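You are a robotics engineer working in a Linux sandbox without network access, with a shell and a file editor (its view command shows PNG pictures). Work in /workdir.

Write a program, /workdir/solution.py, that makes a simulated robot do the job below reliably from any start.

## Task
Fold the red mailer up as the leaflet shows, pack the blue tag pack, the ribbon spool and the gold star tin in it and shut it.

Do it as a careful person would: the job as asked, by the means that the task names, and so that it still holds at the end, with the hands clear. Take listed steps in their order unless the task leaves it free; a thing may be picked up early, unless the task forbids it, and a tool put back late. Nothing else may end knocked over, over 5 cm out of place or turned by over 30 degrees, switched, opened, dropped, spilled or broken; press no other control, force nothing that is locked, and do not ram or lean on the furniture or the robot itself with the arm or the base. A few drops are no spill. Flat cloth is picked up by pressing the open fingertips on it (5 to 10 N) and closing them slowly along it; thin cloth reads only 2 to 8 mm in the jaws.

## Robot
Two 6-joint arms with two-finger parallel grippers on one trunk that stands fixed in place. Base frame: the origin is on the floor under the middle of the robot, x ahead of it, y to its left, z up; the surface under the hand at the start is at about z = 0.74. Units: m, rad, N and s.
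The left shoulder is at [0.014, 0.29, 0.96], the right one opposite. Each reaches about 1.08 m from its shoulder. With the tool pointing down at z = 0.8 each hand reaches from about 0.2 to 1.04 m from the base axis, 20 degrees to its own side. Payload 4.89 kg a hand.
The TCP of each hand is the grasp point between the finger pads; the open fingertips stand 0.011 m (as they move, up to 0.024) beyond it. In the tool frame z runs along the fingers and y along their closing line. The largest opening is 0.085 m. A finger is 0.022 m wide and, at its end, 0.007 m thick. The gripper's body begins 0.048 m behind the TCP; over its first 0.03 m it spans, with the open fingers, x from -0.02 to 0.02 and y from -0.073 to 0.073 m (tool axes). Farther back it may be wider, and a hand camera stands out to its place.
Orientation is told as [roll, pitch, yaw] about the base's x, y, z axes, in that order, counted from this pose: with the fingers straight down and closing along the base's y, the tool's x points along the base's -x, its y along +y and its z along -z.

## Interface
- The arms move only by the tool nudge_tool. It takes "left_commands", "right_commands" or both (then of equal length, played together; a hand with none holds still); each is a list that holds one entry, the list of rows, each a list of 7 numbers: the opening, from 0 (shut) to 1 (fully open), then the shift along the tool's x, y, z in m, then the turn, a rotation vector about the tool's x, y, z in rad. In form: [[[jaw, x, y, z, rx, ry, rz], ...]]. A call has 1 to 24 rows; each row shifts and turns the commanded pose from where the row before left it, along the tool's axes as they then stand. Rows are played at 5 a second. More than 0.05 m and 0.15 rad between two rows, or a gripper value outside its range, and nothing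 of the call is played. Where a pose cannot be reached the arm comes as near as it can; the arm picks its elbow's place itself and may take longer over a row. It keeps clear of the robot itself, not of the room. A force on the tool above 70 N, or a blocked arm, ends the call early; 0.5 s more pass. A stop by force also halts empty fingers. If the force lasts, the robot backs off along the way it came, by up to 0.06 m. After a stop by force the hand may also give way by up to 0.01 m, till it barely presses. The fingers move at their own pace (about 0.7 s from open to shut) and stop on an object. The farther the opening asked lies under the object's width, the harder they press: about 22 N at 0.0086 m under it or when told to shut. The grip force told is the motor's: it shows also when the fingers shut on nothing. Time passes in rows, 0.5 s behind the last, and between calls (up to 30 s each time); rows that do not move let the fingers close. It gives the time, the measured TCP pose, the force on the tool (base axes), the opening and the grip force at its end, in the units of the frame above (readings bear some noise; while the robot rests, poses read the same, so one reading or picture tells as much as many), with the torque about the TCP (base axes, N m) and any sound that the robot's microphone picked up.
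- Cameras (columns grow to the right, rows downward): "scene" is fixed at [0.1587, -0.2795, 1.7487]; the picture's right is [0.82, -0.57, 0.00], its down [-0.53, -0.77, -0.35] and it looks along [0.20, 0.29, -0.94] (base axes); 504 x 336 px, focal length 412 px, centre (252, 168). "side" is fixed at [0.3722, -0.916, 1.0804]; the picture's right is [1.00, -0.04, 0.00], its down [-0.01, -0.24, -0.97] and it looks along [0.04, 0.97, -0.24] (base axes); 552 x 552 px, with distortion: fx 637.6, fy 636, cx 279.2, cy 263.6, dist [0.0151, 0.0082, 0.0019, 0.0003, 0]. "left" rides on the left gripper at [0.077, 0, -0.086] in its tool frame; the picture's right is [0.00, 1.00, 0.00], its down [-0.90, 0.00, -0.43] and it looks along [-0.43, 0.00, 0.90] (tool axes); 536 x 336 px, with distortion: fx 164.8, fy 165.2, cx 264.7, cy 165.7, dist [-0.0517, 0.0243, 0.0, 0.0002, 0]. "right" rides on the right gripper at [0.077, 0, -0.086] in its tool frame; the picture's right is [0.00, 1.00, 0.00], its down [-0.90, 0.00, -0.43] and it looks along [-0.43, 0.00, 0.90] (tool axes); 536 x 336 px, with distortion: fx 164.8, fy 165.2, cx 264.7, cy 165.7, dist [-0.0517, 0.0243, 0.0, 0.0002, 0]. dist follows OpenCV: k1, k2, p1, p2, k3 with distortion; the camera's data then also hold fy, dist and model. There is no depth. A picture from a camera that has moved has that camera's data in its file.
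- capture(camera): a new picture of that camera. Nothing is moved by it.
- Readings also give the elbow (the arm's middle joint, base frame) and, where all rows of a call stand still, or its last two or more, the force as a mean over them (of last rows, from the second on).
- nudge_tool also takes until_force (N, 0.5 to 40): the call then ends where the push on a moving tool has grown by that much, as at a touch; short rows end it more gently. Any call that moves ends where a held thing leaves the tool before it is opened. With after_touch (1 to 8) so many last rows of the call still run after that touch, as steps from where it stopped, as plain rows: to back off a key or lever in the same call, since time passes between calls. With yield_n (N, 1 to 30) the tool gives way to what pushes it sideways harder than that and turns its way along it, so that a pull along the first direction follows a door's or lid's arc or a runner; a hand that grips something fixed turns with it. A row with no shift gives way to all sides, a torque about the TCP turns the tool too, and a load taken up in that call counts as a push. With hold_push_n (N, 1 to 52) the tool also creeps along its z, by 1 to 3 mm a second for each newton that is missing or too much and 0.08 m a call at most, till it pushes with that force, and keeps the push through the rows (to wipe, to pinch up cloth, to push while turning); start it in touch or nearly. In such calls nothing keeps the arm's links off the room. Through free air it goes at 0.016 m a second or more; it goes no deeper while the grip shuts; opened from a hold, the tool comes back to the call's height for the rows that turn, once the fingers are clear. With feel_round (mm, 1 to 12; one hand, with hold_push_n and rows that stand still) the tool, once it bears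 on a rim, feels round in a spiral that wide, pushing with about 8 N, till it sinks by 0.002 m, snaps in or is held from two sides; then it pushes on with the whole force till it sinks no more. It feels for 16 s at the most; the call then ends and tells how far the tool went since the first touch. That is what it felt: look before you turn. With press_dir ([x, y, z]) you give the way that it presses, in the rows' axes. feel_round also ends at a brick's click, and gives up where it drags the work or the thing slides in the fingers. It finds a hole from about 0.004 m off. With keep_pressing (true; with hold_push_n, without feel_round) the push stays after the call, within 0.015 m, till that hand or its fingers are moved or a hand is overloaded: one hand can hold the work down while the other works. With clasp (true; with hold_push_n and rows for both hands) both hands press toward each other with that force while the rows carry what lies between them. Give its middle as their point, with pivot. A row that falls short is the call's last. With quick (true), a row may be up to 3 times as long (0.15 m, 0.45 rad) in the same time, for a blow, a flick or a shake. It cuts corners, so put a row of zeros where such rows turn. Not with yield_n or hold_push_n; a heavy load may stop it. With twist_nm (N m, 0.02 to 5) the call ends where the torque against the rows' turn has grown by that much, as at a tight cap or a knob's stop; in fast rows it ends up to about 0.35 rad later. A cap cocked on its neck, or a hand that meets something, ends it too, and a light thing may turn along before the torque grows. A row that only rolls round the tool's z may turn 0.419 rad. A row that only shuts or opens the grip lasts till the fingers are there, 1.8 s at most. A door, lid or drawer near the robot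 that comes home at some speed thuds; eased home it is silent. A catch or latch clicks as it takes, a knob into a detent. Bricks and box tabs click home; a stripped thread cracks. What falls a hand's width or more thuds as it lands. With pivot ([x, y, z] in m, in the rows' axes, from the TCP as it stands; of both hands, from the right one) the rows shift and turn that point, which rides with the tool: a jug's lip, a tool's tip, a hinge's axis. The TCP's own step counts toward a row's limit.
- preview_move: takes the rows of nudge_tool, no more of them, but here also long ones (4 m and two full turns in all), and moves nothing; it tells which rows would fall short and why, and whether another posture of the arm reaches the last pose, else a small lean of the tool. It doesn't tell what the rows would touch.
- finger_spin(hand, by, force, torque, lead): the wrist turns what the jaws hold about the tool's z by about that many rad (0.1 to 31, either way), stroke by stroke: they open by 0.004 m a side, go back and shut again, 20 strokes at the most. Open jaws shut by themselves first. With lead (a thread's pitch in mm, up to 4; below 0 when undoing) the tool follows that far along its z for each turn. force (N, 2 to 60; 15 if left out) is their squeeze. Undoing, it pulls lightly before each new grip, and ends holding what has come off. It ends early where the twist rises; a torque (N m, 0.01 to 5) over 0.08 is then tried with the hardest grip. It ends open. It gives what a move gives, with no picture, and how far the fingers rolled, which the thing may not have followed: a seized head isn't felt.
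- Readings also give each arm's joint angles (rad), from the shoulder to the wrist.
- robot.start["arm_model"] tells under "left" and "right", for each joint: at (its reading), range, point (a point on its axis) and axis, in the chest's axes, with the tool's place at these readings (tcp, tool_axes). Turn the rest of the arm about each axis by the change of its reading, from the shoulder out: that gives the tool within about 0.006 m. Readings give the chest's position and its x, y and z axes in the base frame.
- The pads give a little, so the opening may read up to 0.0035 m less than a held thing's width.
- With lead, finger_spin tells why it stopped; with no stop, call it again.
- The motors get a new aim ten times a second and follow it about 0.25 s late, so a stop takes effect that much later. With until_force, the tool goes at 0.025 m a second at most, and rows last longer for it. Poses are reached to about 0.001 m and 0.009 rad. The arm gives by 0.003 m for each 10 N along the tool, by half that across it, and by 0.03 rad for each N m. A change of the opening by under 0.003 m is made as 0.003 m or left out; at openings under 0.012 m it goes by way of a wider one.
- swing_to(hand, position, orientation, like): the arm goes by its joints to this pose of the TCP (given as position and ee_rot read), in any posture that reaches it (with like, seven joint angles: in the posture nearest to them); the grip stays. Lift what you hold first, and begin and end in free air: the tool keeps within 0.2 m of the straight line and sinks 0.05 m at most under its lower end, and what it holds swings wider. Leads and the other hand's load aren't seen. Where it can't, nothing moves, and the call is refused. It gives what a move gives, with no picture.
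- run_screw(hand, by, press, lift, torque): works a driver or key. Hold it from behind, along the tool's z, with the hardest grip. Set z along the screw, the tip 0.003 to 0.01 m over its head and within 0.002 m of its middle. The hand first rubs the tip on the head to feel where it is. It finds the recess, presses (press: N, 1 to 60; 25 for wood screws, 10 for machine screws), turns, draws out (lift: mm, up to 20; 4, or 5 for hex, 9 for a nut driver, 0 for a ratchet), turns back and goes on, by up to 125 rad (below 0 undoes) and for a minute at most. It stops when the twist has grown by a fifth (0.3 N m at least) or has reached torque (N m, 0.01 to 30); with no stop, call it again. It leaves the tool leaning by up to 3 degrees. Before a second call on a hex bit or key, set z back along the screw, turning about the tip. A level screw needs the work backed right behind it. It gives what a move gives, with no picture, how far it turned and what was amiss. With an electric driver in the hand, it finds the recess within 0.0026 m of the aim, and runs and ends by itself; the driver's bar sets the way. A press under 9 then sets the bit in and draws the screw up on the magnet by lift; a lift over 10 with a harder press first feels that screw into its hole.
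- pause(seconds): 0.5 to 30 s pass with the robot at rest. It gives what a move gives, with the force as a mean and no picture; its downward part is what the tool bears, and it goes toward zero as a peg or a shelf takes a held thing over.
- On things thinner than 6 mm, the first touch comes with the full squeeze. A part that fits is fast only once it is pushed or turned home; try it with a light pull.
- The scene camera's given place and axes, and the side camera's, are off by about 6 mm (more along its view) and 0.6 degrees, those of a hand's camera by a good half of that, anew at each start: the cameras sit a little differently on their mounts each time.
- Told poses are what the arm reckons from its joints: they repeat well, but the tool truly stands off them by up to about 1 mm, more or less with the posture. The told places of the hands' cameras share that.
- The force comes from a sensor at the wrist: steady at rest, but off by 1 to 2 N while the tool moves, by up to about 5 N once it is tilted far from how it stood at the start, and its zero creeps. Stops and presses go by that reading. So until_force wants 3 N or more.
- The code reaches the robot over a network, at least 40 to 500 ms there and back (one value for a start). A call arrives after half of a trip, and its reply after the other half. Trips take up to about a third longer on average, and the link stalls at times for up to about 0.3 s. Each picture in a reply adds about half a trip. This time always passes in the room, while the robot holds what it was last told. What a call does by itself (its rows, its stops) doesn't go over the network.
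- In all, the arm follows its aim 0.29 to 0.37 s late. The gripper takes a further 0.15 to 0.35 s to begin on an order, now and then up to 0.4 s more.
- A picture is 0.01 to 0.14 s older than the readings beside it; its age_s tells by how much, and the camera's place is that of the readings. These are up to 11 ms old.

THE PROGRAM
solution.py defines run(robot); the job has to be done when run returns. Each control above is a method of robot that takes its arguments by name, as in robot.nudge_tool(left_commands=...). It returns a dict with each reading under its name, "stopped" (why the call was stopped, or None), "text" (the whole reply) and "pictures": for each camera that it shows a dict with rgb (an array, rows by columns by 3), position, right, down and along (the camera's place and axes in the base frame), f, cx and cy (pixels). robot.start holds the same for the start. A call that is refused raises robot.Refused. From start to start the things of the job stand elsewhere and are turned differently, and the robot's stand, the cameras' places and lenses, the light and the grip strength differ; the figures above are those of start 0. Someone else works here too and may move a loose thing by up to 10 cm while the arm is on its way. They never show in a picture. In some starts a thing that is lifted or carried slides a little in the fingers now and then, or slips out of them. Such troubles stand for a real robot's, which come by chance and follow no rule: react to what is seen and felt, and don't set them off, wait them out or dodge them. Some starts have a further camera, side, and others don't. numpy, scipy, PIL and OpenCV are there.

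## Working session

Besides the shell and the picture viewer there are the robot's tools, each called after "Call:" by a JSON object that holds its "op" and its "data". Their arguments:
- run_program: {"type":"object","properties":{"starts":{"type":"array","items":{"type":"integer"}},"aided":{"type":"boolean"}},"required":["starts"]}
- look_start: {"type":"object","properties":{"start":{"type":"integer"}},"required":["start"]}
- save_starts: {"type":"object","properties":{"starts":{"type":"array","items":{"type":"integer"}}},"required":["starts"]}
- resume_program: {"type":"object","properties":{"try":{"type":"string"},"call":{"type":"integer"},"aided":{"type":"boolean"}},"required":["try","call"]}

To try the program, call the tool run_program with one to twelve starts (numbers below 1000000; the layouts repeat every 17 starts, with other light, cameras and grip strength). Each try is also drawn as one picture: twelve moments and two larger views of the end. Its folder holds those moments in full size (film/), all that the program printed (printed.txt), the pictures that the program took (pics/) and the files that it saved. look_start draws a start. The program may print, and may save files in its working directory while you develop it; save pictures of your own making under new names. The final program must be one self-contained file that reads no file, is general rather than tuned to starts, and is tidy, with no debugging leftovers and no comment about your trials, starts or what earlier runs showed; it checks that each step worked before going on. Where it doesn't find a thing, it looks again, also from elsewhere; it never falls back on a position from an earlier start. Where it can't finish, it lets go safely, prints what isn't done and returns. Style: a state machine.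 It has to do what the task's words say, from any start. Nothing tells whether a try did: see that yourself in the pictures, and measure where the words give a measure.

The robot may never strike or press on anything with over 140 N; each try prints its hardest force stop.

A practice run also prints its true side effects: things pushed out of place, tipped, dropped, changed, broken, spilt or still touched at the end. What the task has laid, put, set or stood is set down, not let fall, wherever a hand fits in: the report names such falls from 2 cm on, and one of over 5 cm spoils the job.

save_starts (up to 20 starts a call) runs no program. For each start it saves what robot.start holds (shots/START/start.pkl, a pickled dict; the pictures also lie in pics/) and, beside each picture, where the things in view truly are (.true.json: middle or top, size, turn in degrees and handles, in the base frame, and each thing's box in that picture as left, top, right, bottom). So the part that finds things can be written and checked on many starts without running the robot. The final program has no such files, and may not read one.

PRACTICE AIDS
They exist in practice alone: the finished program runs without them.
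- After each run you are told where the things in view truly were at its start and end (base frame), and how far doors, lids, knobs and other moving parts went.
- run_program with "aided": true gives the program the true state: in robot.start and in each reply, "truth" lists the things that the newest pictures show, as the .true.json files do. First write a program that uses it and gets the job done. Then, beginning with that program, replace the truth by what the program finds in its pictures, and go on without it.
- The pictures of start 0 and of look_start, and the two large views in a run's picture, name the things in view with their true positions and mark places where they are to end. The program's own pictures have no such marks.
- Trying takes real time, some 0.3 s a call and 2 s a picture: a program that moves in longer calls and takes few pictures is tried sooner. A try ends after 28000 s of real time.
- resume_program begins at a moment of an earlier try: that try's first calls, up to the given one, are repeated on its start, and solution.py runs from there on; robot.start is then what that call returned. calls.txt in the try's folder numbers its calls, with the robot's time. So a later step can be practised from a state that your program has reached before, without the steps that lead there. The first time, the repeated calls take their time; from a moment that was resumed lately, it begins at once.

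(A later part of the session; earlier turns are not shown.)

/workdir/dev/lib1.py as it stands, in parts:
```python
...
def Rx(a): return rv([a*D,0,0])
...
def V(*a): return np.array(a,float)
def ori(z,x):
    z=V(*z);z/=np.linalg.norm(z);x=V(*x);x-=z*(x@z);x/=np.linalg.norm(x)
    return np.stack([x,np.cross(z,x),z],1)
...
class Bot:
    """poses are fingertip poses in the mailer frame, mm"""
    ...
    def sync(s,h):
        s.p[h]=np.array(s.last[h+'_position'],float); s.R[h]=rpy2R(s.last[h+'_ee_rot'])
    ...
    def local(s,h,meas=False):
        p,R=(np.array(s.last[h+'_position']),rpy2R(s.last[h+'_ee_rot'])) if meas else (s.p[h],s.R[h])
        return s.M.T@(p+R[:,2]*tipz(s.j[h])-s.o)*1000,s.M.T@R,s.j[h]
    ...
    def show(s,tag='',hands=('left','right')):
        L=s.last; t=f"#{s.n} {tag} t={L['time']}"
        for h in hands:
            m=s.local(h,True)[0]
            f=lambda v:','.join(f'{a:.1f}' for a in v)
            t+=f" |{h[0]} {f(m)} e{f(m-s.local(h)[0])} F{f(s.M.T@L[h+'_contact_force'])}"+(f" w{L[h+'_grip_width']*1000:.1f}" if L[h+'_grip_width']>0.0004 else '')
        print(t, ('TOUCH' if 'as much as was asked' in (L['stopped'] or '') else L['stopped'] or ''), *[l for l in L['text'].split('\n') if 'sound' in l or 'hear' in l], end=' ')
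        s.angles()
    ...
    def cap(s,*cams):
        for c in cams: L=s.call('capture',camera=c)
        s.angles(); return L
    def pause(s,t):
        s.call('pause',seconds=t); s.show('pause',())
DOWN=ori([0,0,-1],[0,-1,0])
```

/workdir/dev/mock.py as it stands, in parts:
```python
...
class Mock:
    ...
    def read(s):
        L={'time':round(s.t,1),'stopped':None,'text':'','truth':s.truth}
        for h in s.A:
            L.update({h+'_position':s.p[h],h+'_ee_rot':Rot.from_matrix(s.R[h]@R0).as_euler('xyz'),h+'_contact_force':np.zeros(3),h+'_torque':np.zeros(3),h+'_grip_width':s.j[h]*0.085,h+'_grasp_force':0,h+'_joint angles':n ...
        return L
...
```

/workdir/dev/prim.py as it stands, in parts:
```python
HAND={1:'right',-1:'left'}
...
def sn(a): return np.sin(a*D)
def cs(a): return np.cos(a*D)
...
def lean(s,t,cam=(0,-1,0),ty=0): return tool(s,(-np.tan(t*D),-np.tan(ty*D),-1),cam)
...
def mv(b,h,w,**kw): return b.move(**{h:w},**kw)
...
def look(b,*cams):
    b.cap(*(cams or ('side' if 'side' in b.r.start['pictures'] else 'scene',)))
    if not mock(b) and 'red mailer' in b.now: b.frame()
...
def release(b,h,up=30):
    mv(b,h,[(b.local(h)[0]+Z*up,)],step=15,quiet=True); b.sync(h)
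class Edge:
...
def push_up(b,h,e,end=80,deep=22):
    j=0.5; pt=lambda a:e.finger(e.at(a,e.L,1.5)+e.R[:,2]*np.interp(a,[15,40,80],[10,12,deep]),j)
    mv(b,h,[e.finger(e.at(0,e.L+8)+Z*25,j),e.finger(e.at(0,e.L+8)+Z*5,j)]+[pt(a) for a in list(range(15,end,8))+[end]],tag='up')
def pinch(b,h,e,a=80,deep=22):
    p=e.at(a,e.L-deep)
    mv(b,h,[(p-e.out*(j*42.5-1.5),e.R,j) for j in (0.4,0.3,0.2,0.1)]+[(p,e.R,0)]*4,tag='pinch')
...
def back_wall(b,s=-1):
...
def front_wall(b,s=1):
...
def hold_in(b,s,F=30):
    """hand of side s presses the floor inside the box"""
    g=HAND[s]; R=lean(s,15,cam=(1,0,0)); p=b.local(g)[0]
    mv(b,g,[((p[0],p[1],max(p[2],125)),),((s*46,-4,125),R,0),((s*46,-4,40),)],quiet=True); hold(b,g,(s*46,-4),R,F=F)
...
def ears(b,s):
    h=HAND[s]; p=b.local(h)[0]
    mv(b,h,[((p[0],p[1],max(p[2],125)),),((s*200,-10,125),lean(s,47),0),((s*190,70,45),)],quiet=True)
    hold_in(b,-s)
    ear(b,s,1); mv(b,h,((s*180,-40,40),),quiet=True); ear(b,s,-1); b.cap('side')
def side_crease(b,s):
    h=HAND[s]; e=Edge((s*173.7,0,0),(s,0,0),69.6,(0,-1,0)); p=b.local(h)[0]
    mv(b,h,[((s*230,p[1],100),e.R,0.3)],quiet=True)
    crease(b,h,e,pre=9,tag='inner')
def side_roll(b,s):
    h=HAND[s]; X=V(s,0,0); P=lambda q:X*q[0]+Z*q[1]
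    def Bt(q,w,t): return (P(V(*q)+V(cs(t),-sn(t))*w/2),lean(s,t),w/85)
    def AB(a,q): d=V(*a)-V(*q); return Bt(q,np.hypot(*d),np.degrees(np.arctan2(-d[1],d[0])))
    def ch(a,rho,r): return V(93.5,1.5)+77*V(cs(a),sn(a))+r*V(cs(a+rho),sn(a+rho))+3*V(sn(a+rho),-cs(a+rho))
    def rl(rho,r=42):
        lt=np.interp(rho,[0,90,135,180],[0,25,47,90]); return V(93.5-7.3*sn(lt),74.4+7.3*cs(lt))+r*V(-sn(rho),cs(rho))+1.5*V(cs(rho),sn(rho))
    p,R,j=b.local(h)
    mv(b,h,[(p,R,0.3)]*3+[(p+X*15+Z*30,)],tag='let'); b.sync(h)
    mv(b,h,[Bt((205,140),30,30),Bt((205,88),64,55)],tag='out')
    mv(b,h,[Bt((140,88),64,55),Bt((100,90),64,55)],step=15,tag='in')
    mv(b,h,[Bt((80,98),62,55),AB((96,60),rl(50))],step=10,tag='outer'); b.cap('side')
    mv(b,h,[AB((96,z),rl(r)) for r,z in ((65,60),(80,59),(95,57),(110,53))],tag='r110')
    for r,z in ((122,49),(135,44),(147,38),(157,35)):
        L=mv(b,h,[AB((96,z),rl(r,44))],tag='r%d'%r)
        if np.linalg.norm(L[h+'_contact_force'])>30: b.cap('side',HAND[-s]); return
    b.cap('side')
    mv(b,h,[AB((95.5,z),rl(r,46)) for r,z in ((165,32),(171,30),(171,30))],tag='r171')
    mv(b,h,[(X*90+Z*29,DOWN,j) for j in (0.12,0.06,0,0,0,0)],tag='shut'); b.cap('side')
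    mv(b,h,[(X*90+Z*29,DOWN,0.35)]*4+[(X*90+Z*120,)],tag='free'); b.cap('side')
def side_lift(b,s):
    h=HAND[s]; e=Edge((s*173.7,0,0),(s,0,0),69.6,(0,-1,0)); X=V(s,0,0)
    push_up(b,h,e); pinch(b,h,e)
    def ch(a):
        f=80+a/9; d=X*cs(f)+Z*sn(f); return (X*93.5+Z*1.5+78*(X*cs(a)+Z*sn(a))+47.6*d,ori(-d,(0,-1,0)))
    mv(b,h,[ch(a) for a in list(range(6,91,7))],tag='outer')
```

```bash
cd /workdir
cat >> dev/prim.py <<'E'
def square(b,s):
    h=HAND[s]; R=lean(s,65); P=lambda x,y,z:((s*x,y,z),R,0)
    mv(b,h,[P(150,-105,55),P(78,-105,55),P(78,-85,55)],quiet=True); mv(b,h,[P(78,-73,55)],step=4,tag='sqF')
    mv(b,h,[P(78,-95,55),P(180,-95,80),P(180,135,140),P(110,135,140)],quiet=True); mv(b,h,[P(110,100,140),P(110,73,140)],step=10,tag='sqB')
    mv(b,h,[P(110,125,140)],step=10,quiet=True); mv(b,h,[P(200,125,140),P(230,0,120)],tag='free')
E
cat > dev/e14.py <<'E'
def run(robot):
    if type(robot).__name__=='Mock':
        b=Bot(robot); back_wall(b); front_wall(b); mv(b,'left',((0,10,125),),quiet=True)
        ears(b,1); release(b,'left',110); look(b); ears(b,-1)
    else: b=Bot(robot,(22,77))
    square(b,-1); side_crease(b,-1); side_lift(b,-1); side_roll(b,-1)
E
cat dev/lib1.py dev/prim.py dev/e14.py > solution.py && python3 dev/mock.py 9; sed -n 76,78p runs/022_start9/calls.txt
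```

```text
9 calls 107 t 224  
76 178.6 s nudge_tool
77 178.7 s capture
78 180.4 s nudge_tool
```

Call:
{"op": "resume_program", "data": {"try": "022_start9", "call": 77, "aided": true}}

```text
start 9: the program ran to its end; ended at 235 s after 31 calls; force stops 2, the hardest at 75 N; side effects: gift mailer is still touched; picture: runs/028_start9/film.png
truly, at the start (base frame, m): red mailer middle [0.441, 0.099, 0.741], turned -81.0 degrees; blue tag pack middle [0.577, -0.21, 0.756], turned -80.0 degrees; red mailer inside top [0.445, 0.1, 0.743], turned -81.0 degrees; ribbon spool middle [0.399, -0.24, 0.756], turned -80.0 degrees; gold star tin middle [0.488, -0.225, 0.756], turned -80.0 degrees; red mailer back wall middle [0.538, 0.115, 0.741], turned to -0.0 degrees (shut 90.0, open 0.0); red mailer left back ear middle [0.518, 0.231, 0.741], turned to 0.0 degrees (shut 90.0, open 0.0); red mailer lid middle [0.633, 0.131, 0.741], turned to -0.0 degrees (shut 90.0, open 0.0); red mailer left lid wing middle [0.616, 0.239, 0.741], turned to 0.0 degrees (shut 90.0, open 0.0); red mailer left outer wall middle [0.42, 0.227, 0.741], turned to 0.0 degrees (shut 90.0, open 0.0); red mailer right back ear middle [0.556, -0.001, 0.741], turned to 0.0 degrees (shut 90.0, open 0.0); red mailer right lid wing middle [0.651, 0.023, 0.741], turned to 0.0 degrees (shut 90.0, open 0.0); red mailer left wall top middle [0.414, 0.267, 0.741], turned to 0.0 degrees (shut 90.0, open 0.0); goods board middle [0.488, -0.225, 0.744], turned -80.0 degrees; red mailer tuck flap middle [0.725, 0.146, 0.741], turned to -0.0 degrees (shut 90.0, open 0.0); red mailer right outer wall middle [0.463, -0.029, 0.741], turned to 0.0 degrees (shut 90.0, open 0.0)
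truly, at the end (base frame, m): red mailer middle [0.625, 0.149, 0.741], turned -88.0 degrees; blue tag pack middle [0.577, -0.21, 0.756], turned -80.0 degrees; red mailer inside top [0.629, 0.15, 0.743], turned -88.0 degrees; ribbon spool middle [0.399, -0.24, 0.756], turned -80.0 degrees; gold star tin middle [0.488, -0.225, 0.756], turned -80.0 degrees; red mailer right front ear middle [0.586, 0.052, 0.781], turned to 76.9 degrees (shut 90.0, open 0.0); red mailer right back ear middle [0.671, 0.055, 0.782], turned to 78.9 degrees (shut 90.0, open 0.0); red mailer right outer wall middle [0.629, 0.019, 0.742], turned to 0.2 degrees (shut 90.0, open 0.0); red mailer left inner wall middle [0.622, 0.268, 0.83], turned to 67.4 degrees (shut 90.0, open 0.0); red mailer front wall middle [0.557, 0.147, 0.777], turned to 78.8 degrees (shut 90.0, open 0.0); red mailer left lid wing middle [0.716, 0.261, 0.871], turned to -1.4 degrees (shut 90.0, open 0.0); red mailer back wall middle [0.695, 0.151, 0.777], turned to 75.9 degrees (shut 90.0, open 0.0); red mailer left wall top middle [0.621, 0.291, 0.801], turned to 15.9 degrees (shut 90.0, open 0.0); red mailer right wall top middle [0.63, -0.02, 0.742], turned to -0.1 degrees (shut 90.0, open 0.0); red mailer left front ear middle [0.581, 0.238, 0.781], turned to 89.3 degrees (shut 90.0, open 0.0); red mailer left back ear middle [0.666, 0.242, 0.782], turned to 86.7 degrees (shut 90.0, open 0.0)
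truly, parts that move: red mailer back wall turns from 90 (shut) to 0 (open) degrees: -0 at the start, -0 to 90.2 on the way, 75.9 at the end; red mailer left back ear turns from 90 (shut) to 0 (open) degrees: 0 at the start, -0.6 to 147.2 on the way, 86.7 at the end; red mailer lid turns from 90 (shut) to 0 (open) degrees: -0 at the start, -0 to 1.1 on the way, 0.6 at the end; red mailer left lid wing turns from 90 (shut) to 0 (open) degrees: 0 at the start, -1.5 to 0.8 on the way, -1.4 at the end; red mailer left outer wall turns from 90 (shut) to 0 (open) degrees: 0 at the start, 0 to 91.2 on the way, 89.7 at the end; red mailer right back ear turns from 90 (shut) to 0 (open) degrees: 0 at the start, -0.7 to 143.3 on the way, 78.9 at the end; red mailer right lid wing turns from 90 (shut) to 0 (open) degrees: 0 at the start, 0 to 1.4 on the way, 1.3 at the end; red mailer left wall top turns from 90 (shut) to 0 (open) degrees: 0 at the start, -3.8 to 34.1 on the way, 15.9 at the end
,-0.3,-0.2 F-1.8,0.5,0.8 w42.9  >> F=79 B=76 RBe=84 LBe=87 RFe=92 LFe=89 Lo=9 Lt=13 Li=54 @0,1,1 y-89
#91 pinch t=208.2 |l -178.6,-0.0,47.6 e3.4,-0.0,-0.8 F7.2,1.7,0.2 w2.9  >> F=79 B=76 RBe=84 LBe=87 RFe=92 LFe=89 Lo=9 Lt=12 Li=58 @0,1,1 y-89
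#92 outer t=211.5 |l -93.7,-0.5,126.2 e-0.2,-0.5,-0.9 F-2.1,1.5,-5.9 w2.9  >> F=79 B=76 Lw=-2 RBe=84 LBe=89 RFe=91 LFe=89 Ro=4 Lo=87 Lt=-4 Li=4 @-1,2,7 y-89 tilt4
#93 let t=212.6 |l -93.3,-0.4,124.9 e0.0,0.0,0.0 F-0.9,0.2,0.7 w25.9 stopped in row 1 (right hand): the force on the tool passed its limit at 75 N (the readings are from after the stop); the commanded pose is now the measured one >> F=79 B=75 Lw=-2 RBe=84 LBe=87 RFe=91 LFe=89 Lo=73 Lt=2 Li=27 @0,2,1 y-89
#94 out t=215.0 |l -224.3,0.7,61.9 e-0.9,0.7,0.1 F-1.6,2.3,0.5 w64.6  >> F=79 B=75 lid=1 RBe=84 RFe=91 LFe=89 Lo=39 Lt=1 Li=23 @0,2,1 y-89
#95 in t=218.1 |l -118.8,-0.5,64.8 e-0.5,-0.5,1.0 F-2.4,1.9,0.0 w64.6  >> F=79 B=75 Lw=-2 RBe=84 LBe=88 RFe=91 LFe=89 Lo=84 Lt=2 Li=24 @0,2,1 y-89
#96 outer t=219.9 |l -78.5,-0.7,85.1 e-0.3,-0.7,0.3 F-2.7,1.2,0.1 w61.4  >> F=79 B=75 Lw=-2 RBe=84 LBe=94 RFe=91 LFe=95 Lo=91 Lt=7 Li=38 @0,2,1 y-89
>> 
#98 r110 t=222.1 |l -73.1,-0.4,61.3 e-0.4,-0.4,1.1 F-1.5,1.2,2.6 w48.6  >> F=79 B=75 Lw=-2 RBe=84 LBe=92 RFe=91 LFe=93 Lo=91 Lt=13 Li=94 @0,2,1 y-89
#99 r122 t=223.6 |l -73.2,0.2,54.6 e0.1,0.2,1.1 F-0.3,1.6,2.3 w46.1  >> F=79 B=75 Lw=-2 RBe=84 LBe=91 RFe=91 LFe=90 Lo=90 Lt=12 Li=106 @0,2,1 y-89
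#100 r135 t=225.0 |l -75.9,-1.0,47.6 e0.1,-1.0,0.9 F0.4,-0.2,2.0 w41.3  >> F=79 B=75 Lw=-2 RBe=84 LBe=90 RFe=91 LFe=90 Lo=90 Lt=12 Li=119 @0,2,1 y-89
#101 r147 t=226.5 |l -77.4,-0.1,43.9 e1.6,-0.1,3.9 F4.8,-1.2,7.3 w36.8  >> F=79 B=75 Lw=-2 RBe=84 LBe=90 RFe=91 LFe=90 Lo=90 Lt=17 Li=119 @-1,2,1 y-89
#102 r157 t=228.2 |l -80.8,0.4,42.4 e1.3,0.4,6.3 F5.4,0.0,11.7 w34.6  >> F=79 B=76 RBe=84 LBe=90 RFe=91 LFe=90 Lo=90 Lt=24 Li=116 @-3,2,1 y-89
>> 
#104 r171 t=229.5 |l -83.1,0.4,40.9 e3.4,0.4,10.8 F11.2,-3.2,21.7 w31.7  >> F=79 B=76 RBe=84 LBe=89 RFe=91 LFe=90 Lo=90 Lt=29 Li=116 @-4,2,2 y-89
#105 shut t=232.0 |l -87.5,1.0,39.3 e2.5,1.0,10.3 F7.2,-2.4,20.8 w29.1  >> F=79 B=77 RBe=84 LBe=90 RFe=91 LFe=90 Lo=90 Lt=34 Li=116 @-7,3,1 y-89
>> 
#107 free t=234.8 |l -90.3,-0.7,116.6 e0.0,0.0,0.0 F-0.6,0.6,0.5 w29.4 stopped in row 7 (right hand): the force on the tool passed its limit at 70 N (the readings are from after the stop); the commanded pose is now the measured one >> F=79 B=76 Lw=-1 RBe=79 LBe=87 RFe=77 LFe=89 Lt=16 Li=67 @-16,1,1 y-88
>>
```

```bash
cd /workdir
for r in 014_start0 015_start14 018_start7 019_start7 020_start7; do echo == $r; grep -oE '^#[0-9]+ [a-zA-Z0-9. ]+ t=|>>.*' runs/$r/printed.txt | paste -sd' ' | sed 's/ t= >>/:/g; s/ @[-0-9,]* y-[0-9]*//g' | cut -c1-900; done
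```

```text
== 014_start0
>>  >>  >>  >>  >>  >>  >>  >>  >>  >> 
== 015_start14
>>  >>  >>  >>  >>  >>  #7 front:  #8 rest:  >>  >>  >>  >>  >>  #14 right:  #15 rest:  >>  >>  >>  >>  >>  #21 tuck:  #22 rest:  >> 
== 018_start7
>>  >>  >>  #54 press:  >>  #57 table:  >>  #59 2:  #60 4:  #61 6:  #62 8:  #63 10:  >> 
== 019_start7
>>  >>  #4 press:  >>  #6 table:  >>  #8 2:  #9 4:  #10 6:  #11 8:  #12 10:  #13 12:  >>  >>  >> 
== 020_start7
>>  >>  >>  #5 hold:  >>  #7 table:  >>  #9 2:  #10 4:  #11 6:  #12 8:  #13 10:  >>  >>  #15 10: F=8 #16 70:  >>  >>  >>  >> 
```

```bash
cd /workdir && python3 - <<'E'
s=open('dev/prim.py').read()
a=s.index("def side_roll"); c=s.index("def side_lift")
s=s[:a]+'''class Roll:
    def __init__(k,s): k.s=s; k.X=V(s,0,0)
    def Bt(k,q,w,t): q=V(*q)+V(cs(t),-sn(t))*w/2; return (k.X*q[0]+Z*q[1],lean(k.s,t),w/85)
    def AB(k,a,q): d=V(*a)-V(*q); return k.Bt(q,np.hypot(*d),np.degrees(np.arctan2(-d[1],d[0])))
    def rl(k,rho,r=42):
        lt=np.interp(rho,[0,130,180],[0,14,90]); return V(93.5-7.3*sn(lt),74.4+7.3*cs(lt))+r*V(-sn(rho),cs(rho))+1.5*V(cs(rho),sn(rho))
def side_roll(b,s):
    h=HAND[s]; k=Roll(s); X=k.X; p,R,j=b.local(h)
    mv(b,h,[(p,R,0.3)]*3+[(p+X*15+Z*30,)],tag='let'); b.sync(h)
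    mv(b,h,[k.Bt((205,140),30,30),k.Bt((205,88),64,55)],tag='out')
    mv(b,h,[k.Bt((140,88),64,55),k.Bt((100,90),64,55)],step=15,tag='in')
    mv(b,h,[k.Bt((80,98),62,55),k.AB((96,60),k.rl(50))],step=10,tag='outer')
    mv(b,h,[k.AB((96,z),k.rl(r)) for r,z in ((65,60),(80,59),(95,57),(110,53),(122,49))],tag='r122')
def side_shut(b,s):
    h=HAND[s]; k=Roll(s); X=k.X
    for r,z in ((135,44),(147,38),(157,35),(165,32),(171,30)):
        L=mv(b,h,[k.AB((96,z),k.rl(r,45))]*3,tag='r%d'%r)
        if np.linalg.norm(L[h+'_contact_force'])>15: b.pause(5); b.show('',(h,))
    b.cap('side')
    mv(b,h,[(X*90+Z*29,DOWN,j) for j in (0.12,0.06,0,0,0,0)],tag='shut'); b.pause(3); b.cap('side')
    mv(b,h,[(X*90+Z*29,DOWN,0.35)]*4,tag='open'); b.cap('side')
def lid_up(b,s):
    h=HAND[s]; R=lean(s,65); P=lambda x,y,z:((s*x,y,z),R,0); p=b.local(h)[0]
    mv(b,h,[((p[0],p[1],110),)],quiet=True); b.sync(h)
    mv(b,h,[((s*150,0,140),),P(220,20,140),P(180,135,140),P(110,135,140)],quiet=True); mv(b,h,[P(110,100,140),P(110,75,140)],step=10,tag='sqB')
'''+s[c:]
open('dev/prim.py','w').write(s)
E
cat > dev/e14.py <<'E'
def run(robot):
    if type(robot).__name__=='Mock':
        b=Bot(robot); back_wall(b); front_wall(b); mv(b,'left',((0,10,125),),quiet=True)
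        ears(b,1); release(b,'left',110); look(b); ears(b,-1)
        square(b,-1); side_crease(b,-1); side_lift(b,-1); side_roll(b,-1)
    else: b=Bot(robot,(28,99))
    lid_up(b,1); side_shut(b,-1)
E
cat dev/lib1.py dev/prim.py dev/e14.py > solution.py && python3 dev/mock.py 9
```

```text
9 calls 110 t 237  
```

Call:
{"op": "resume_program", "data": {"try": "028_start9", "call": 99, "aided": true}}

```text
start 9: the program ran to its end; ended at 247 s after 14 calls; force stops 1, the hardest at 75 N; side effects: gift mailer right dust is still touched; gift mailer left side is still touched; gift mailer left inner is still touched; picture: runs/029_start9/film.png
truly, at the start (base frame, m): red mailer middle [0.441, 0.099, 0.741], turned -81.0 degrees; blue tag pack middle [0.577, -0.21, 0.756], turned -80.0 degrees; red mailer inside top [0.445, 0.1, 0.743], turned -81.0 degrees; ribbon spool middle [0.399, -0.24, 0.756], turned -80.0 degrees; gold star tin middle [0.488, -0.225, 0.756], turned -80.0 degrees; red mailer back wall middle [0.538, 0.115, 0.741], turned to -0.0 degrees (shut 90.0, open 0.0); red mailer left back ear middle [0.518, 0.231, 0.741], turned to 0.0 degrees (shut 90.0, open 0.0); red mailer lid middle [0.633, 0.131, 0.741], turned to -0.0 degrees (shut 90.0, open 0.0); red mailer left lid wing middle [0.616, 0.239, 0.741], turned to 0.0 degrees (shut 90.0, open 0.0); red mailer left outer wall middle [0.42, 0.227, 0.741], turned to 0.0 degrees (shut 90.0, open 0.0); red mailer right back ear middle [0.556, -0.001, 0.741], turned to 0.0 degrees (shut 90.0, open 0.0); red mailer right lid wing middle [0.651, 0.023, 0.741], turned to 0.0 degrees (shut 90.0, open 0.0); red mailer left wall top middle [0.414, 0.267, 0.741], turned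 to 0.0 degrees (shut 90.0, open 0.0); goods board middle [0.488, -0.225, 0.744], turned -80.0 degrees; red mailer tuck flap middle [0.725, 0.146, 0.741], turned to -0.0 degrees (shut 90.0, open 0.0); red mailer right outer wall middle [0.463, -0.029, 0.741], turned to 0.0 degrees (shut 90.0, open 0.0)
truly, at the end (base frame, m): red mailer middle [0.623, 0.143, 0.741], turned -91.0 degrees; blue tag pack middle [0.577, -0.21, 0.756], turned -80.0 degrees; red mailer inside top [0.627, 0.143, 0.743], turned -91.0 degrees; ribbon spool middle [0.399, -0.24, 0.756], turned -80.0 degrees; gold star tin middle [0.488, -0.225, 0.756], turned -80.0 degrees; red mailer left inner wall middle [0.624, 0.217, 0.787], turned to 110.7 degrees (shut 90.0, open 0.0); red mailer left outer wall middle [0.624, 0.237, 0.778], turned to 89.2 degrees (shut 90.0, open 0.0); red mailer left wall top middle [0.624, 0.235, 0.817], turned to 45.0 degrees (shut 90.0, open 0.0); red mailer right lid wing middle [0.688, 0.033, 0.874], turned to 1.6 degrees (shut 90.0, open 0.0); red mailer left front ear middle [0.585, 0.233, 0.78], turned to 89.4 degrees (shut 90.0, open 0.0); red mailer left back ear middle [0.66, 0.233, 0.778], turned to 89.5 degrees (shut 90.0, open 0.0); red mailer back wall middle [0.687, 0.142, 0.778], turned to 87.1 degrees (shut 90.0, open 0.0); red mailer front wall middle [0.557, 0.143, 0.777], turned to 81.7 degrees (shut 90.0, open 0.0); red mailer left lid wing middle [0.692, 0.252, 0.874], turned to -1.4 degrees (shut 90.0, open 0.0); red mailer right back ear middle [0.658, 0.05, 0.778], turned to 83.8 degrees (shut 90.0, open 0.0); red mailer lid middle [0.69, 0.142, 0.874], turned to 1.4 degrees (shut 90.0, open 0.0)
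truly, parts that move: red mailer back wall turns from 90 (shut) to 0 (open) degrees: -0 at the start, -0 to 90.2 on the way, 87.1 at the end; red mailer left back ear turns from 90 (shut) to 0 (open) degrees: 0 at the start, 0 to 93.5 on the way, 89.5 at the end; red mailer lid turns from 90 (shut) to 0 (open) degrees: -0 at the start, -0 to 1.5 on the way, 1.4 at the end; red mailer left lid wing turns from 90 (shut) to 0 (open) degrees: 0 at the start, -1.5 to 0.8 on the way, -1.4 at the end; red mailer left outer wall turns from 90 (shut) to 0 (open) degrees: 0 at the start, 0 to 91.2 on the way, 89.2 at the end; red mailer right back ear turns from 90 (shut) to 0 (open) degrees: 0 at the start, 0 to 84 on the way, 83.8 at the end; red mailer right lid wing turns from 90 (shut) to 0 (open) degrees: 0 at the start, 0 to 2.9 on the way, 1.6 at the end; red mailer left wall top turns from 90 (shut) to 0 (open) degrees: 0 at the start, -3.8 to 58.2 on the way, 45 at the end
#102 sqB t=231.9 |r 109.9,75.1,139.7 e-0.1,0.1,-0.3 F-2.9,0.5,0.0  >> F=79 B=89 lid=1 Rw=2 Lw=-1 RBe=84 LBe=89 LFe=89 Lo=88 Lt=9 Li=110 @0,1,1 y-90
#103 r135 t=233.2 |l -77.2,-0.4,48.3 e-0.2,-0.4,1.1 F-0.7,0.8,1.9 w38.4  >> F=79 B=89 lid=1 Rw=2 Lw=-1 RBe=84 LBe=90 LFe=89 Lo=89 Lt=8 Li=123 @-1,1,1 y-90
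#104 r147 t=234.4 |l -79.7,-0.3,42.1 e-0.2,-0.3,1.6 F0.9,1.2,3.3 w33.3  >> F=79 B=88 lid=1 Rw=2 Lw=-1 RBe=84 LBe=90 LFe=90 Lo=90 Lt=11 Li=130 @-2,0,1 y-90
#105 r157 t=235.7 |l -82.9,-0.1,38.9 e-0.6,-0.1,2.5 F-1.7,-0.3,5.0 w29.4  >> F=79 B=88 lid=1 Rw=2 Lw=-1 RBe=84 LBe=90 LFe=90 Lo=90 Lt=20 Li=128 @-3,1,2 y-90
#106 r165 t=237.0 |l -85.5,-0.1,36.0 e-0.7,-0.1,2.9 F-0.6,0.6,6.5 w25.3  >> F=80 B=88 lid=1 Rw=2 Lw=-1 RBe=84 LBe=90 LFe=90 Lo=90 Lt=30 Li=125 @-3,1,2 y-90 tilt1
#107 r171 t=238.2 |l -88.2,-0.1,34.2 e-1.2,-0.1,3.3 F-2.2,-0.3,7.3 w21.8  >> F=80 B=88 lid=1 Rw=2 Lw=-1 RBe=84 LBe=90 LFe=90 Lo=90 Lt=37 Li=124 @-3,1,4 y-90 tilt2
>> 
#109 shut t=240.6 |l -91.7,-0.4,30.9 e-1.7,-0.4,1.9 F-2.9,-0.3,5.0 w9.3  >> F=81 B=89 lid=1 Rw=3 Lw=-1 RBe=84 LBe=90 LFe=90 Lo=90 Lt=56 Li=123 @-2,1,1 y-89
#110 pause t=244.1  >> F=82 B=89 lid=2 Rw=3 Lw=-1 RBe=84 LBe=90 LFe=90 Lo=90 Lt=58 Li=121 @0,1,2 y-89
>> 
#112 open t=246.5 |l -90.5,-0.3,29.1 e-0.5,-0.3,0.1 F-0.5,0.3,0.4 w30.4  >> F=82 B=87 lid=1 Rw=2 Lw=-1 RBe=84 LBe=90 LFe=89 Lo=89 Lt=45 Li=111 @-10,-1,1 y-91
>>
```

```bash
cd /workdir
cat > dev/e14.py <<'E'
def run(robot):
    b=Bot(robot,(29,110)); h='left'; s=-1; j=0.15
    R=lean(0.001,0,ty=-25) if 0 else ori((0,sn(25),-cs(25)),(0,-1,0))
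    mv(b,h,[((s*90,0,29),DOWN,j)]*3+[((s*90,22,32),R,j)],turn=5,tag='lean')
    L=mv(b,h,[((s*90,22,9),R,j)],step=3,until_force=12,tag='down'); b.cap('side','left')
    d=b.local(h)[1].T@V(0,0,-1)
    for F in (20,30,45):
        L=mv(b,h,[(b.local(h)[0],)]*8,hold_push_n=F,press_dir=[float(v) for v in d],tag='press%d'%F); print(L['text'][-300:])
    p=b.local(h)[0]
    mv(b,h,[(p,R,0)]*6,tag='shut')
    mv(b,h,[(p,R,0.35)]*5,tag='open'); b.cap('side','left')
E
cat dev/lib1.py dev/prim.py dev/e14.py > solution.py
```

```text
(no output)
```

Call:
{"op": "resume_program", "data": {"try": "029_start9", "call": 110, "aided": true}}

```text
start 9: the program ran to its end; ended at 261 s after 11 calls; force stops 0; side effects: gift mailer right dust is still touched; gift mailer left roll is still touched; picture: runs/030_start9/film.png
truly, at the start (base frame, m): red mailer middle [0.441, 0.099, 0.741], turned -81.0 degrees; blue tag pack middle [0.577, -0.21, 0.756], turned -80.0 degrees; red mailer inside top [0.445, 0.1, 0.743], turned -81.0 degrees; ribbon spool middle [0.399, -0.24, 0.756], turned -80.0 degrees; gold star tin middle [0.488, -0.225, 0.756], turned -80.0 degrees; red mailer back wall middle [0.538, 0.115, 0.741], turned to -0.0 degrees (shut 90.0, open 0.0); red mailer left back ear middle [0.518, 0.231, 0.741], turned to 0.0 degrees (shut 90.0, open 0.0); red mailer lid middle [0.633, 0.131, 0.741], turned to -0.0 degrees (shut 90.0, open 0.0); red mailer left lid wing middle [0.616, 0.239, 0.741], turned to 0.0 degrees (shut 90.0, open 0.0); red mailer left outer wall middle [0.42, 0.227, 0.741], turned to 0.0 degrees (shut 90.0, open 0.0); red mailer right back ear middle [0.556, -0.001, 0.741], turned to 0.0 degrees (shut 90.0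, open 0.0); red mailer right lid wing middle [0.651, 0.023, 0.741], turned to 0.0 degrees (shut 90.0, open 0.0); red mailer left wall top middle [0.414, 0.267, 0.741], turned to 0.0 degrees (shut 90.0, open 0.0); goods board middle [0.488, -0.225, 0.744], turned -80.0 degrees; red mailer tuck flap middle [0.725, 0.146, 0.741], turned to -0.0 degrees (shut 90.0, open 0.0); red mailer right outer wall middle [0.463, -0.029, 0.741], turned to 0.0 degrees (shut 90.0, open 0.0)
truly, at the end (base frame, m): red mailer middle [0.639, 0.135, 0.741], turned -91.0 degrees; blue tag pack middle [0.577, -0.21, 0.756], turned -80.0 degrees; red mailer inside top [0.643, 0.135, 0.743], turned -91.0 degrees; ribbon spool middle [0.399, -0.24, 0.756], turned -80.0 degrees; gold star tin middle [0.488, -0.225, 0.756], turned -80.0 degrees; red mailer left inner wall middle [0.641, 0.222, 0.779], turned to 92.5 degrees (shut 90.0, open 0.0); red mailer left outer wall middle [0.641, 0.228, 0.778], turned to 90.4 degrees (shut 90.0, open 0.0); red mailer right lid wing middle [0.689, 0.025, 0.874], turned to 4.4 degrees (shut 90.0, open 0.0); red mailer left front ear middle [0.604, 0.226, 0.779], turned to 90.0 degrees (shut 90.0, open 0.0); red mailer left wall top middle [0.641, 0.224, 0.815], turned to 87.9 degrees (shut 90.0, open 0.0); red mailer front wall middle [0.574, 0.137, 0.778], turned to 84.1 degrees (shut 90.0, open 0.0); red mailer back wall middle [0.7, 0.134, 0.778], turned to 91.0 degrees (shut 90.0, open 0.0); red mailer left lid wing middle [0.697, 0.243, 0.874], turned to -1.4 degrees (shut 90.0, open 0.0); red mailer right back ear middle [0.67, 0.042, 0.776], turned to 83.8 degrees (shut 90.0, open 0.0); red mailer lid middle [0.693, 0.134, 0.874], turned to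 4.5 degrees (shut 90.0, open 0.0); red mailer tuck flap middle [0.678, 0.134, 0.965], turned to 11.6 degrees (shut 90.0, open 0.0)
truly, parts that move: red mailer back wall turns from 90 (shut) to 0 (open) degrees: -0 at the start, -0 to 91 on the way, 91 at the end; red mailer left back ear turns from 90 (shut) to 0 (open) degrees: 0 at the start, 0 to 90.8 on the way, 90 at the end; red mailer lid turns from 90 (shut) to 0 (open) degrees: -0 at the start, -0 to 4.5 on the way, 4.5 at the end; red mailer left lid wing turns from 90 (shut) to 0 (open) degrees: 0 at the start, -1.5 to 0 on the way, -1.4 at the end; red mailer left outer wall turns from 90 (shut) to 0 (open) degrees: 0 at the start, 0 to 90.4 on the way, 90.4 at the end; red mailer right back ear turns from 90 (shut) to 0 (open) degrees: 0 at the start, 0 to 83.9 on the way, 83.8 at the end; red mailer right lid wing turns from 90 (shut) to 0 (open) degrees: 0 at the start, 0 to 4.4 on the way, 4.4 at the end; red mailer left wall top turns from 90 (shut) to 0 (open) degrees: 0 at the start, 0 to 87.9 on the way, 87.9 at the end
#111 lean t=246.6 |l -90.1,21.1,33.6 e-0.1,-0.9,1.6 F-0.2,-0.3,0.3 w14.1  >> F=82 B=89 lid=2 tuck=12 Rw=2 Lw=-1 RBe=84 LBe=90 LFe=90 Lo=90 Lt=53 Li=121 @-2,14,4 y-93 tilt2
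#112 down t=248.9 |l -90.8,21.2,17.6 e0.0,0.0,0.0 F-0.9,0.2,0.7 w13.4 TOUCH >> F=82 B=90 lid=2 Rw=2 Lw=-1 RBe=84 LBe=90 LFe=90 Lo=90 Lt=55 Li=121 @-3,13,2 y-93
>> 
#115 press20 t=251.3 |l -91.0,21.4,17.0 e0.0,0.0,0.0 F-2.6,-1.2,20.4 w13.4  >> F=82 B=90 lid=2 Rw=2 Lw=-1 RBe=84 LBe=90 LFe=90 Lo=90 Lt=57 Li=119 @-3,13,1 y-93
6, 0.782, 0.0, 1.616, 2.587, 0.443, 0.211]
right_elbow: [0.357, -0.3809, 1.2621]
left joints allow a turn about the tool's z of: [3.142, -2.793]
chest position: [-0.0005, -0.0001, 0.96]
chest axes: [[1.0, 0.0, 0.0005], [0.0, 1.0, 0.0001], [-0.0005, -0.0001, 1.0]]
stops so far: 1, the hardest at 75 N
#116 press30 t=253.6 |l -91.0,21.4,16.2 e0.0,0.0,0.0 F-5.5,-3.1,29.4 w14.1  >> F=82 B=90 lid=3 Rw=2 Lw=-1 RBe=84 LBe=90 LFe=90 Lo=90 Lt=62 Li=115 @-3,13,1 y-93
6, 0.782, 0.0, 1.616, 2.587, 0.443, 0.211]
right_elbow: [0.357, -0.3809, 1.2621]
left joints allow a turn about the tool's z of: [3.142, -2.793]
chest position: [-0.0005, -0.0001, 0.96]
chest axes: [[1.0, 0.0, 0.0007], [0.0, 1.0, 0.0001], [-0.0007, -0.0001, 1.0]]
stops so far: 1, the hardest at 75 N
#117 press45 t=255.8 |l -91.0,21.1,14.9 e0.0,0.0,0.0 F-4.9,-5.8,44.3 w14.7  >> F=83 B=90 lid=3 Rw=2 Lw=-1 RBe=84 LBe=90 LFe=90 Lo=90 Lt=69 Li=108 @-3,13,1 y-93
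106, 0.782, 0.0, 1.616, 2.587, 0.443, 0.211]
right_elbow: [0.357, -0.3809, 1.2621]
left joints allow a turn about the tool's z of: [3.142, -2.793]
chest position: [-0.0008, -0.0002, 0.96]
chest axes: [[1.0, 0.0, 0.001], [0.0, 1.0, 0.0002], [-0.001, -0.0002, 1.0]]
stops so far: 1, the hardest at 75 N
#118 shut t=257.7 |l -92.1,21.2,15.0 e-1.0,0.2,0.1 F-5.7,5.7,40.7 w10.2  >> F=83 B=91 lid=4 tuck=12 Rw=3 Lw=-1 RBe=84 LBe=90 LFe=90 Lo=90 Lt=72 Li=109 @-2,14,2 y-92
#119 open t=261.3 |l -90.9,22.3,14.2 e0.1,1.3,-0.7 F-4.1,0.1,42.4 w30.4  heard: click, click >> F=84 B=91 lid=4 tuck=12 Rw=4 Lw=-1 RBe=84 LBe=90 LFe=90 Lo=90 Lt=87 Li=93 @-2,15,1 y-91
>> F=84 B=91 lid=4 tuck=12 Rw=4 Lw=-1 RBe=84 LBe=90 LFe=90 Lo=90 Lt=88 Li=93 @-2,15,1 y-91
```

```bash
cd /workdir
python3 - <<'E'
s=open('dev/prim.py').read()
a=s.index("class Roll"); c=s.index("def square")
s=s[:a]+'''class Roll:
    def __init__(k,s): k.s=s; k.X=V(s,0,0)
    def Bt(k,q,w,t,g=0): q=V(*q)+V(cs(t),-sn(t))*w/2; return (k.X*q[0]+Z*(q[1]+11*sn(g))+V(0,g*0.8,0),Rx(g)@lean(k.s,t),w/85)
    def AB(k,a,q,g=0): d=V(*a)-V(*q); d[1]/=cs(g); return k.Bt((V(*a)+V(*q))/2-d/2,np.hypot(*d),np.degrees(np.arctan2(-d[1],d[0])),g)
    def rl(k,rho,r=42):
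        lt=np.interp(rho,[0,130,180],[0,14,60]); return V(93.5-7.3*sn(lt),74.4+7.3*cs(lt))+r*V(-sn(rho),cs(rho))+1.5*V(cs(rho),sn(rho))
def side_lift(b,s):
    h=HAND[s]; e=Edge((s*173.7,0,0),(s,0,0),69.6,(0,-1,0)); X=V(s,0,0)
    push_up(b,h,e); pinch(b,h,e)
    def ch(a,f,r=40,j=0.09): d=X*cs(f)+Z*sn(f); return (X*93.5+Z*1.5+80*(X*cs(a)+Z*sn(a))+r*d,ori(-d,(0,-1,0)),j)
    p,R,j=b.local(h)
    mv(b,h,[(p,R,0.09)]*5+[ch(*c) for c in ((12,68),(18,60),(30,62),(40,68),(50,75),(60,82),(70,90),(80,95),(86,98),(86,98),(86,98))],tag='outer')
    mv(b,h,[ch(70,90,45,0.2),ch(55,80,55,0.3),ch(45,70,85,0.35)],step=15,tag='let')
def side_roll(b,s):
    h=HAND[s]; k=Roll(s)
    mv(b,h,[k.Bt((215,130),40,40),k.Bt((205,78),64,55)],tag='out')
    mv(b,h,[k.Bt((135,78),64,55),k.Bt((100,88),64,55)],step=15,tag='in')
    mv(b,h,[k.Bt((80,98),62,55),k.AB((96,60),k.rl(50))],step=10,tag='outer')
    mv(b,h,[k.AB((96,z),k.rl(r),g) for r,z,g in ((65,60,5),(80,59,11),(95,57,17),(110,53,22),(122,49,25))],tag='r122')
def side_shut(b,s):
    h=HAND[s]; k=Roll(s); X=k.X
    mv(b,h,[k.AB((96,z),k.rl(r,q),25) for r,z,q in ((135,44,45),(141,41,46),(147,38,47),(152,35,48),(157,33,49),(161,30,50),(165,28,51),(168,26,52),(171,24,53))],tag='r171')
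    R=Rx(25)@DOWN; P=lambda z,j:(X*90+V(0,20,z),R,j)
    mv(b,h,[P(26,0.15)]*3+[P(21,0.15)],tag='near')
    d=[float(v) for v in R.T@V(0,0,-1)]
    mv(b,h,[P(21,0.15)]*10,hold_push_n=30,press_dir=d,tag='press30')
    mv(b,h,[(b.local(h)[0],)]*8,hold_push_n=45,press_dir=d,tag='press45')
    p=b.local(h)[0]
    mv(b,h,[(p,R,0.25)]*6,hold_push_n=45,press_dir=d,tag='open')
    mv(b,h,[(p+Z*20,R,0.35),(p+Z*110,)],tag='free'); b.sync(h)
def lid_up(b,s):
    h=HAND[s]; R=lean(s,65); P=lambda x,y,z:((s*x,y,z),R,0); p=b.local(h)[0]
    mv(b,h,[((p[0],p[1],110),)],quiet=True); b.sync(h)
    mv(b,h,[((s*150,0,140),),P(220,20,140),P(180,135,140),P(110,135,140)],quiet=True); mv(b,h,[P(110,100,140),P(110,75,140)],step=10,tag='sqB')
def lid_off(b,s):
    h=HAND[s]; R=lean(s,65); P=lambda x,y,z:((s*x,y,z),R,0)
    mv(b,h,[P(110,115,140),P(200,115,140),P(230,0,130)],quiet=True)
'''+s[c:]
open('dev/prim.py','w').write(s)
E
cat > dev/e14.py <<'E'
def run(robot):
    if type(robot).__name__=='Mock':
        b=Bot(robot); back_wall(b); front_wall(b); mv(b,'left',((0,10,125),),quiet=True)
        ears(b,1); release(b,'left',110); look(b); ears(b,-1)
        square(b,-1); side_crease(b,-1); side_lift(b,-1); side_roll(b,-1); lid_up(b,1); side_shut(b,-1)
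    else:
        b=Bot(robot,(30,121)); mv(b,'left',[(b.local('left')[0]+Z*110,)]); b.sync('left')
    lid_off(b,1); look(b); hold_in(b,-1)
    side_crease(b,1); side_lift(b,1); side_roll(b,1); b.cap('side'); side_shut(b,1); release(b,'left',110); look(b,'side','scene')
E
cat dev/lib1.py dev/prim.py dev/e14.py > solution.py; python3 dev/mock.py 9
```

```text
9 calls 134 t 293  
```

Call:
{"op": "resume_program", "data": {"try": "030_start9", "call": 121, "aided": true}}

```text
start 9: the program ran to its end; ended at 320 s after 30 calls; force stops 0; side effects: none; picture: runs/031_start9/film.png
truly, at the start (base frame, m): red mailer middle [0.441, 0.099, 0.741], turned -81.0 degrees; blue tag pack middle [0.577, -0.21, 0.756], turned -80.0 degrees; red mailer inside top [0.445, 0.1, 0.743], turned -81.0 degrees; ribbon spool middle [0.399, -0.24, 0.756], turned -80.0 degrees; gold star tin middle [0.488, -0.225, 0.756], turned -80.0 degrees; red mailer back wall middle [0.538, 0.115, 0.741], turned to -0.0 degrees (shut 90.0, open 0.0); red mailer left back ear middle [0.518, 0.231, 0.741], turned to 0.0 degrees (shut 90.0, open 0.0); red mailer lid middle [0.633, 0.131, 0.741], turned to -0.0 degrees (shut 90.0, open 0.0); red mailer left lid wing middle [0.616, 0.239, 0.741], turned to 0.0 degrees (shut 90.0, open 0.0); red mailer left outer wall middle [0.42, 0.227, 0.741], turned to 0.0 degrees (shut 90.0, open 0.0); red mailer right back ear middle [0.556, -0.001, 0.741], turned to 0.0 degrees (shut 90.0, open 0.0); red mailer right lid wing middle [0.651, 0.023, 0.741], turned to 0.0 degrees (shut 90.0, open 0.0); red mailer left wall top middle [0.414, 0.267, 0.741], turned to 0.0 degrees (shut 90.0, open 0.0); goods board middle [0.488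, -0.225, 0.744], turned -80.0 degrees; red mailer tuck flap middle [0.725, 0.146, 0.741], turned to -0.0 degrees (shut 90.0, open 0.0); red mailer right outer wall middle [0.463, -0.029, 0.741], turned to 0.0 degrees (shut 90.0, open 0.0)
truly, at the end (base frame, m): red mailer middle [0.643, 0.134, 0.741], turned -94.0 degrees; blue tag pack middle [0.577, -0.21, 0.756], turned -80.0 degrees; red mailer inside top [0.647, 0.134, 0.743], turned -94.0 degrees; ribbon spool middle [0.399, -0.24, 0.756], turned -80.0 degrees; gold star tin middle [0.488, -0.225, 0.756], turned -80.0 degrees; red mailer right inner wall middle [0.635, 0.029, 0.816], turned to 72.9 degrees (shut 90.0, open 0.0); red mailer right lid wing middle [0.695, 0.02, 0.875], turned to 1.5 degrees (shut 90.0, open 0.0); red mailer left wall top middle [0.65, 0.224, 0.815], turned to 87.3 degrees (shut 90.0, open 0.0); red mailer right wall top middle [0.632, -0.005, 0.802], turned to 37.7 degrees (shut 90.0, open 0.0); red mailer lid middle [0.704, 0.129, 0.874], turned to 0.7 degrees (shut 90.0, open 0.0); red mailer right back ear middle [0.67, 0.04, 0.777], turned to 86.7 degrees (shut 90.0, open 0.0); red mailer left inner wall middle [0.649, 0.22, 0.779], turned to 92.2 degrees (shut 90.0, open 0.0); red mailer left lid wing middle [0.713, 0.238, 0.875], turned to -1.4 degrees (shut 90.0, open 0.0); red mailer right front ear middle [0.601, 0.047, 0.778], turned to 89.3 degrees (shut 90.0, open 0.0); red mailer left outer wall middle [0.65, 0.227, 0.778], turned to 89.6 degrees (shut 90.0, open 0.0); red mailer right outer wall middle [0.634, 0.018, 0.77], turned to 51.1 degrees (shut 90.0, open 0.0)
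truly, parts that move: red mailer back wall turns from 90 (shut) to 0 (open) degrees: -0 at the start, -0 to 91 on the way, 89.6 at the end; red mailer left back ear turns from 90 (shut) to 0 (open) degrees: 0 at the start, 0 to 90 on the way, 89.5 at the end; red mailer lid turns from 90 (shut) to 0 (open) degrees: -0 at the start, -0 to 4.5 on the way, 0.7 at the end; red mailer left lid wing turns from 90 (shut) to 0 (open) degrees: 0 at the start, -1.4 to 0 on the way, -1.4 at the end; red mailer left outer wall turns from 90 (shut) to 0 (open) degrees: 0 at the start, 0 to 90.4 on the way, 89.6 at the end; red mailer right back ear turns from 90 (shut) to 0 (open) degrees: 0 at the start, 0 to 90 on the way, 86.7 at the end; red mailer right lid wing turns from 90 (shut) to 0 (open) degrees: 0 at the start, 0 to 4.4 on the way, 1.5 at the end; red mailer left wall top turns from 90 (shut) to 0 (open) degrees: 0 at the start, 0 to 87.8 on the way, 87.3 at the end
e=90 Rt=8 Ri=49 Lo=90 Lt=87 Li=92 @2,4,1 y-95
#134 up t=286.9 |r 164.1,0.4,52.0 e1.6,0.4,0.2 F1.8,-0.1,0.6 w42.9  >> F=88 B=91 RBe=84 LBe=90 LFe=90 Ro=9 Rt=13 Ri=54 Lo=90 Lt=87 Li=92 @2,4,1 y-95
#135 pinch t=289.2 |r 179.5,1.0,48.6 e-2.4,1.0,0.3 F-7.6,1.4,0.2 w3.2  >> F=88 B=91 RBe=84 LBe=90 LFe=90 Ro=10 Rt=12 Ri=56 Lo=90 Lt=87 Li=92 @2,5,1 y-95
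#136 outer t=293.6 |r 96.1,3.4,126.7 e2.6,3.4,5.8 F12.9,2.6,7.7 w9.6  >> F=88 B=90 Rw=2 LBe=90 LFe=90 Ro=63 Rt=8 Ri=46 Lo=90 Lt=87 Li=92 @1,6,5 y-94 tilt2
#137 let t=295.7 |r 180.3,0.6,138.8 e1.1,0.6,0.9 F-1.2,-0.3,-0.2 w28.5  >> F=88 B=90 lid=1 Rw=2 LBe=90 LFe=90 Rt=1 Ri=28 Lo=90 Lt=87 Li=92 @1,6,1 y-94
#138 out t=297.4 |r 224.2,-0.2,53.1 e0.8,-0.2,1.4 F-2.6,0.2,0.5 w64.0  >> F=88 B=90 lid=1 LBe=90 LFe=90 Ro=28 Rt=1 Ri=28 Lo=90 Lt=87 Li=92 @1,6,1 y-95
#139 in t=299.6 |r 119.3,0.5,62.1 e0.9,0.5,0.3 F-1.0,-0.4,0.4 w64.0  >> F=88 RBe=89 LBe=90 RFe=91 LFe=90 Ro=83 Rt=3 Ri=32 Lo=90 Lt=87 Li=92 @1,6,1 y-95
#140 outer t=301.5 |r 79.6,0.8,86.1 e0.8,0.8,1.2 F-0.9,-0.4,0.1 w61.1  >> Rw=2 RBe=90 LBe=90 RFe=91 LFe=90 Ro=90 Rt=6 Ri=40 Lo=90 Lt=87 Li=92 @1,6,1 y-95
#141 r122 t=303.7 |r 76.5,20.4,60.8 e0.7,0.4,1.4 F-0.7,-0.0,3.1 w41.9  >> F=88 RBe=90 LBe=90 RFe=91 LFe=90 Ro=90 Rt=12 Ri=106 Lo=90 Lt=87 Li=92 @1,6,1 y-94
>> 
#143 r171 t=306.8 |r 86.2,20.4,32.7 e0.0,0.0,0.0 F-3.0,2.7,0.4 w18.9 stopped in row 9 (right hand): the held thing left the tool; the commanded pose is now the measured one >> F=88 RBe=90 LBe=90 RFe=90 LFe=90 Ro=90 Rt=39 Ri=128 Lo=90 Lt=87 Li=92 @1,6,1 y-94
#144 near t=308.9 |r 89.2,19.7,22.9 e0.0,0.0,0.0 F0.9,-0.3,-0.7 w13.4 stopped in row 5 (right hand): the held thing left the tool; the commanded pose is now the measured one >> F=88 RBe=90 LBe=90 RFe=90 LFe=90 Ro=90 Rt=52 Ri=123 Lo=90 Lt=87 Li=92 @1,6,1 y-94
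#145 press30 t=311.6 |r 89.2,20.2,16.4 e0.0,0.0,0.0 F3.1,-4.2,30.0 w13.4  >> F=88 RBe=90 LBe=90 RFe=90 LFe=90 Ro=90 Rt=70 Ri=107 Lo=90 Lt=87 Li=92 @1,6,1 y-94
#146 press45 t=313.9 |r 89.1,20.1,16.1 e0.0,0.0,0.0 F6.1,-5.7,44.3 w13.4  >> F=88 RBe=90 LBe=90 RFe=90 LFe=90 Ro=90 Rt=70 Ri=106 Lo=90 Lt=87 Li=92 @1,6,1 y-94
#147 open t=315.7 |r 87.1,20.1,15.8 e0.0,0.0,0.0 F3.7,-6.8,44.3 w21.8  >> F=88 RBe=90 LBe=90 RFe=90 LFe=90 Ro=90 Rt=69 Ri=107 Lo=90 Lt=87 Li=92 @1,6,1 y-94
#148 free t=317.2 |r 90.5,19.0,102.9 e1.5,-1.1,-23.2 F0.1,-0.4,-0.3 w29.4  >> F=88 B=90 Rw=2 RBe=87 LBe=90 LFe=90 Rt=38 Ri=73 Lo=90 Lt=87 Li=92 @1,6,1 y-94
>> lid=1 Rw=2 Lw=-1 RBe=87 RFe=89 Ro=51 Rt=38 Ri=73 Lo=90 Lt=87 Li=92 @1,6,1 y-94
```

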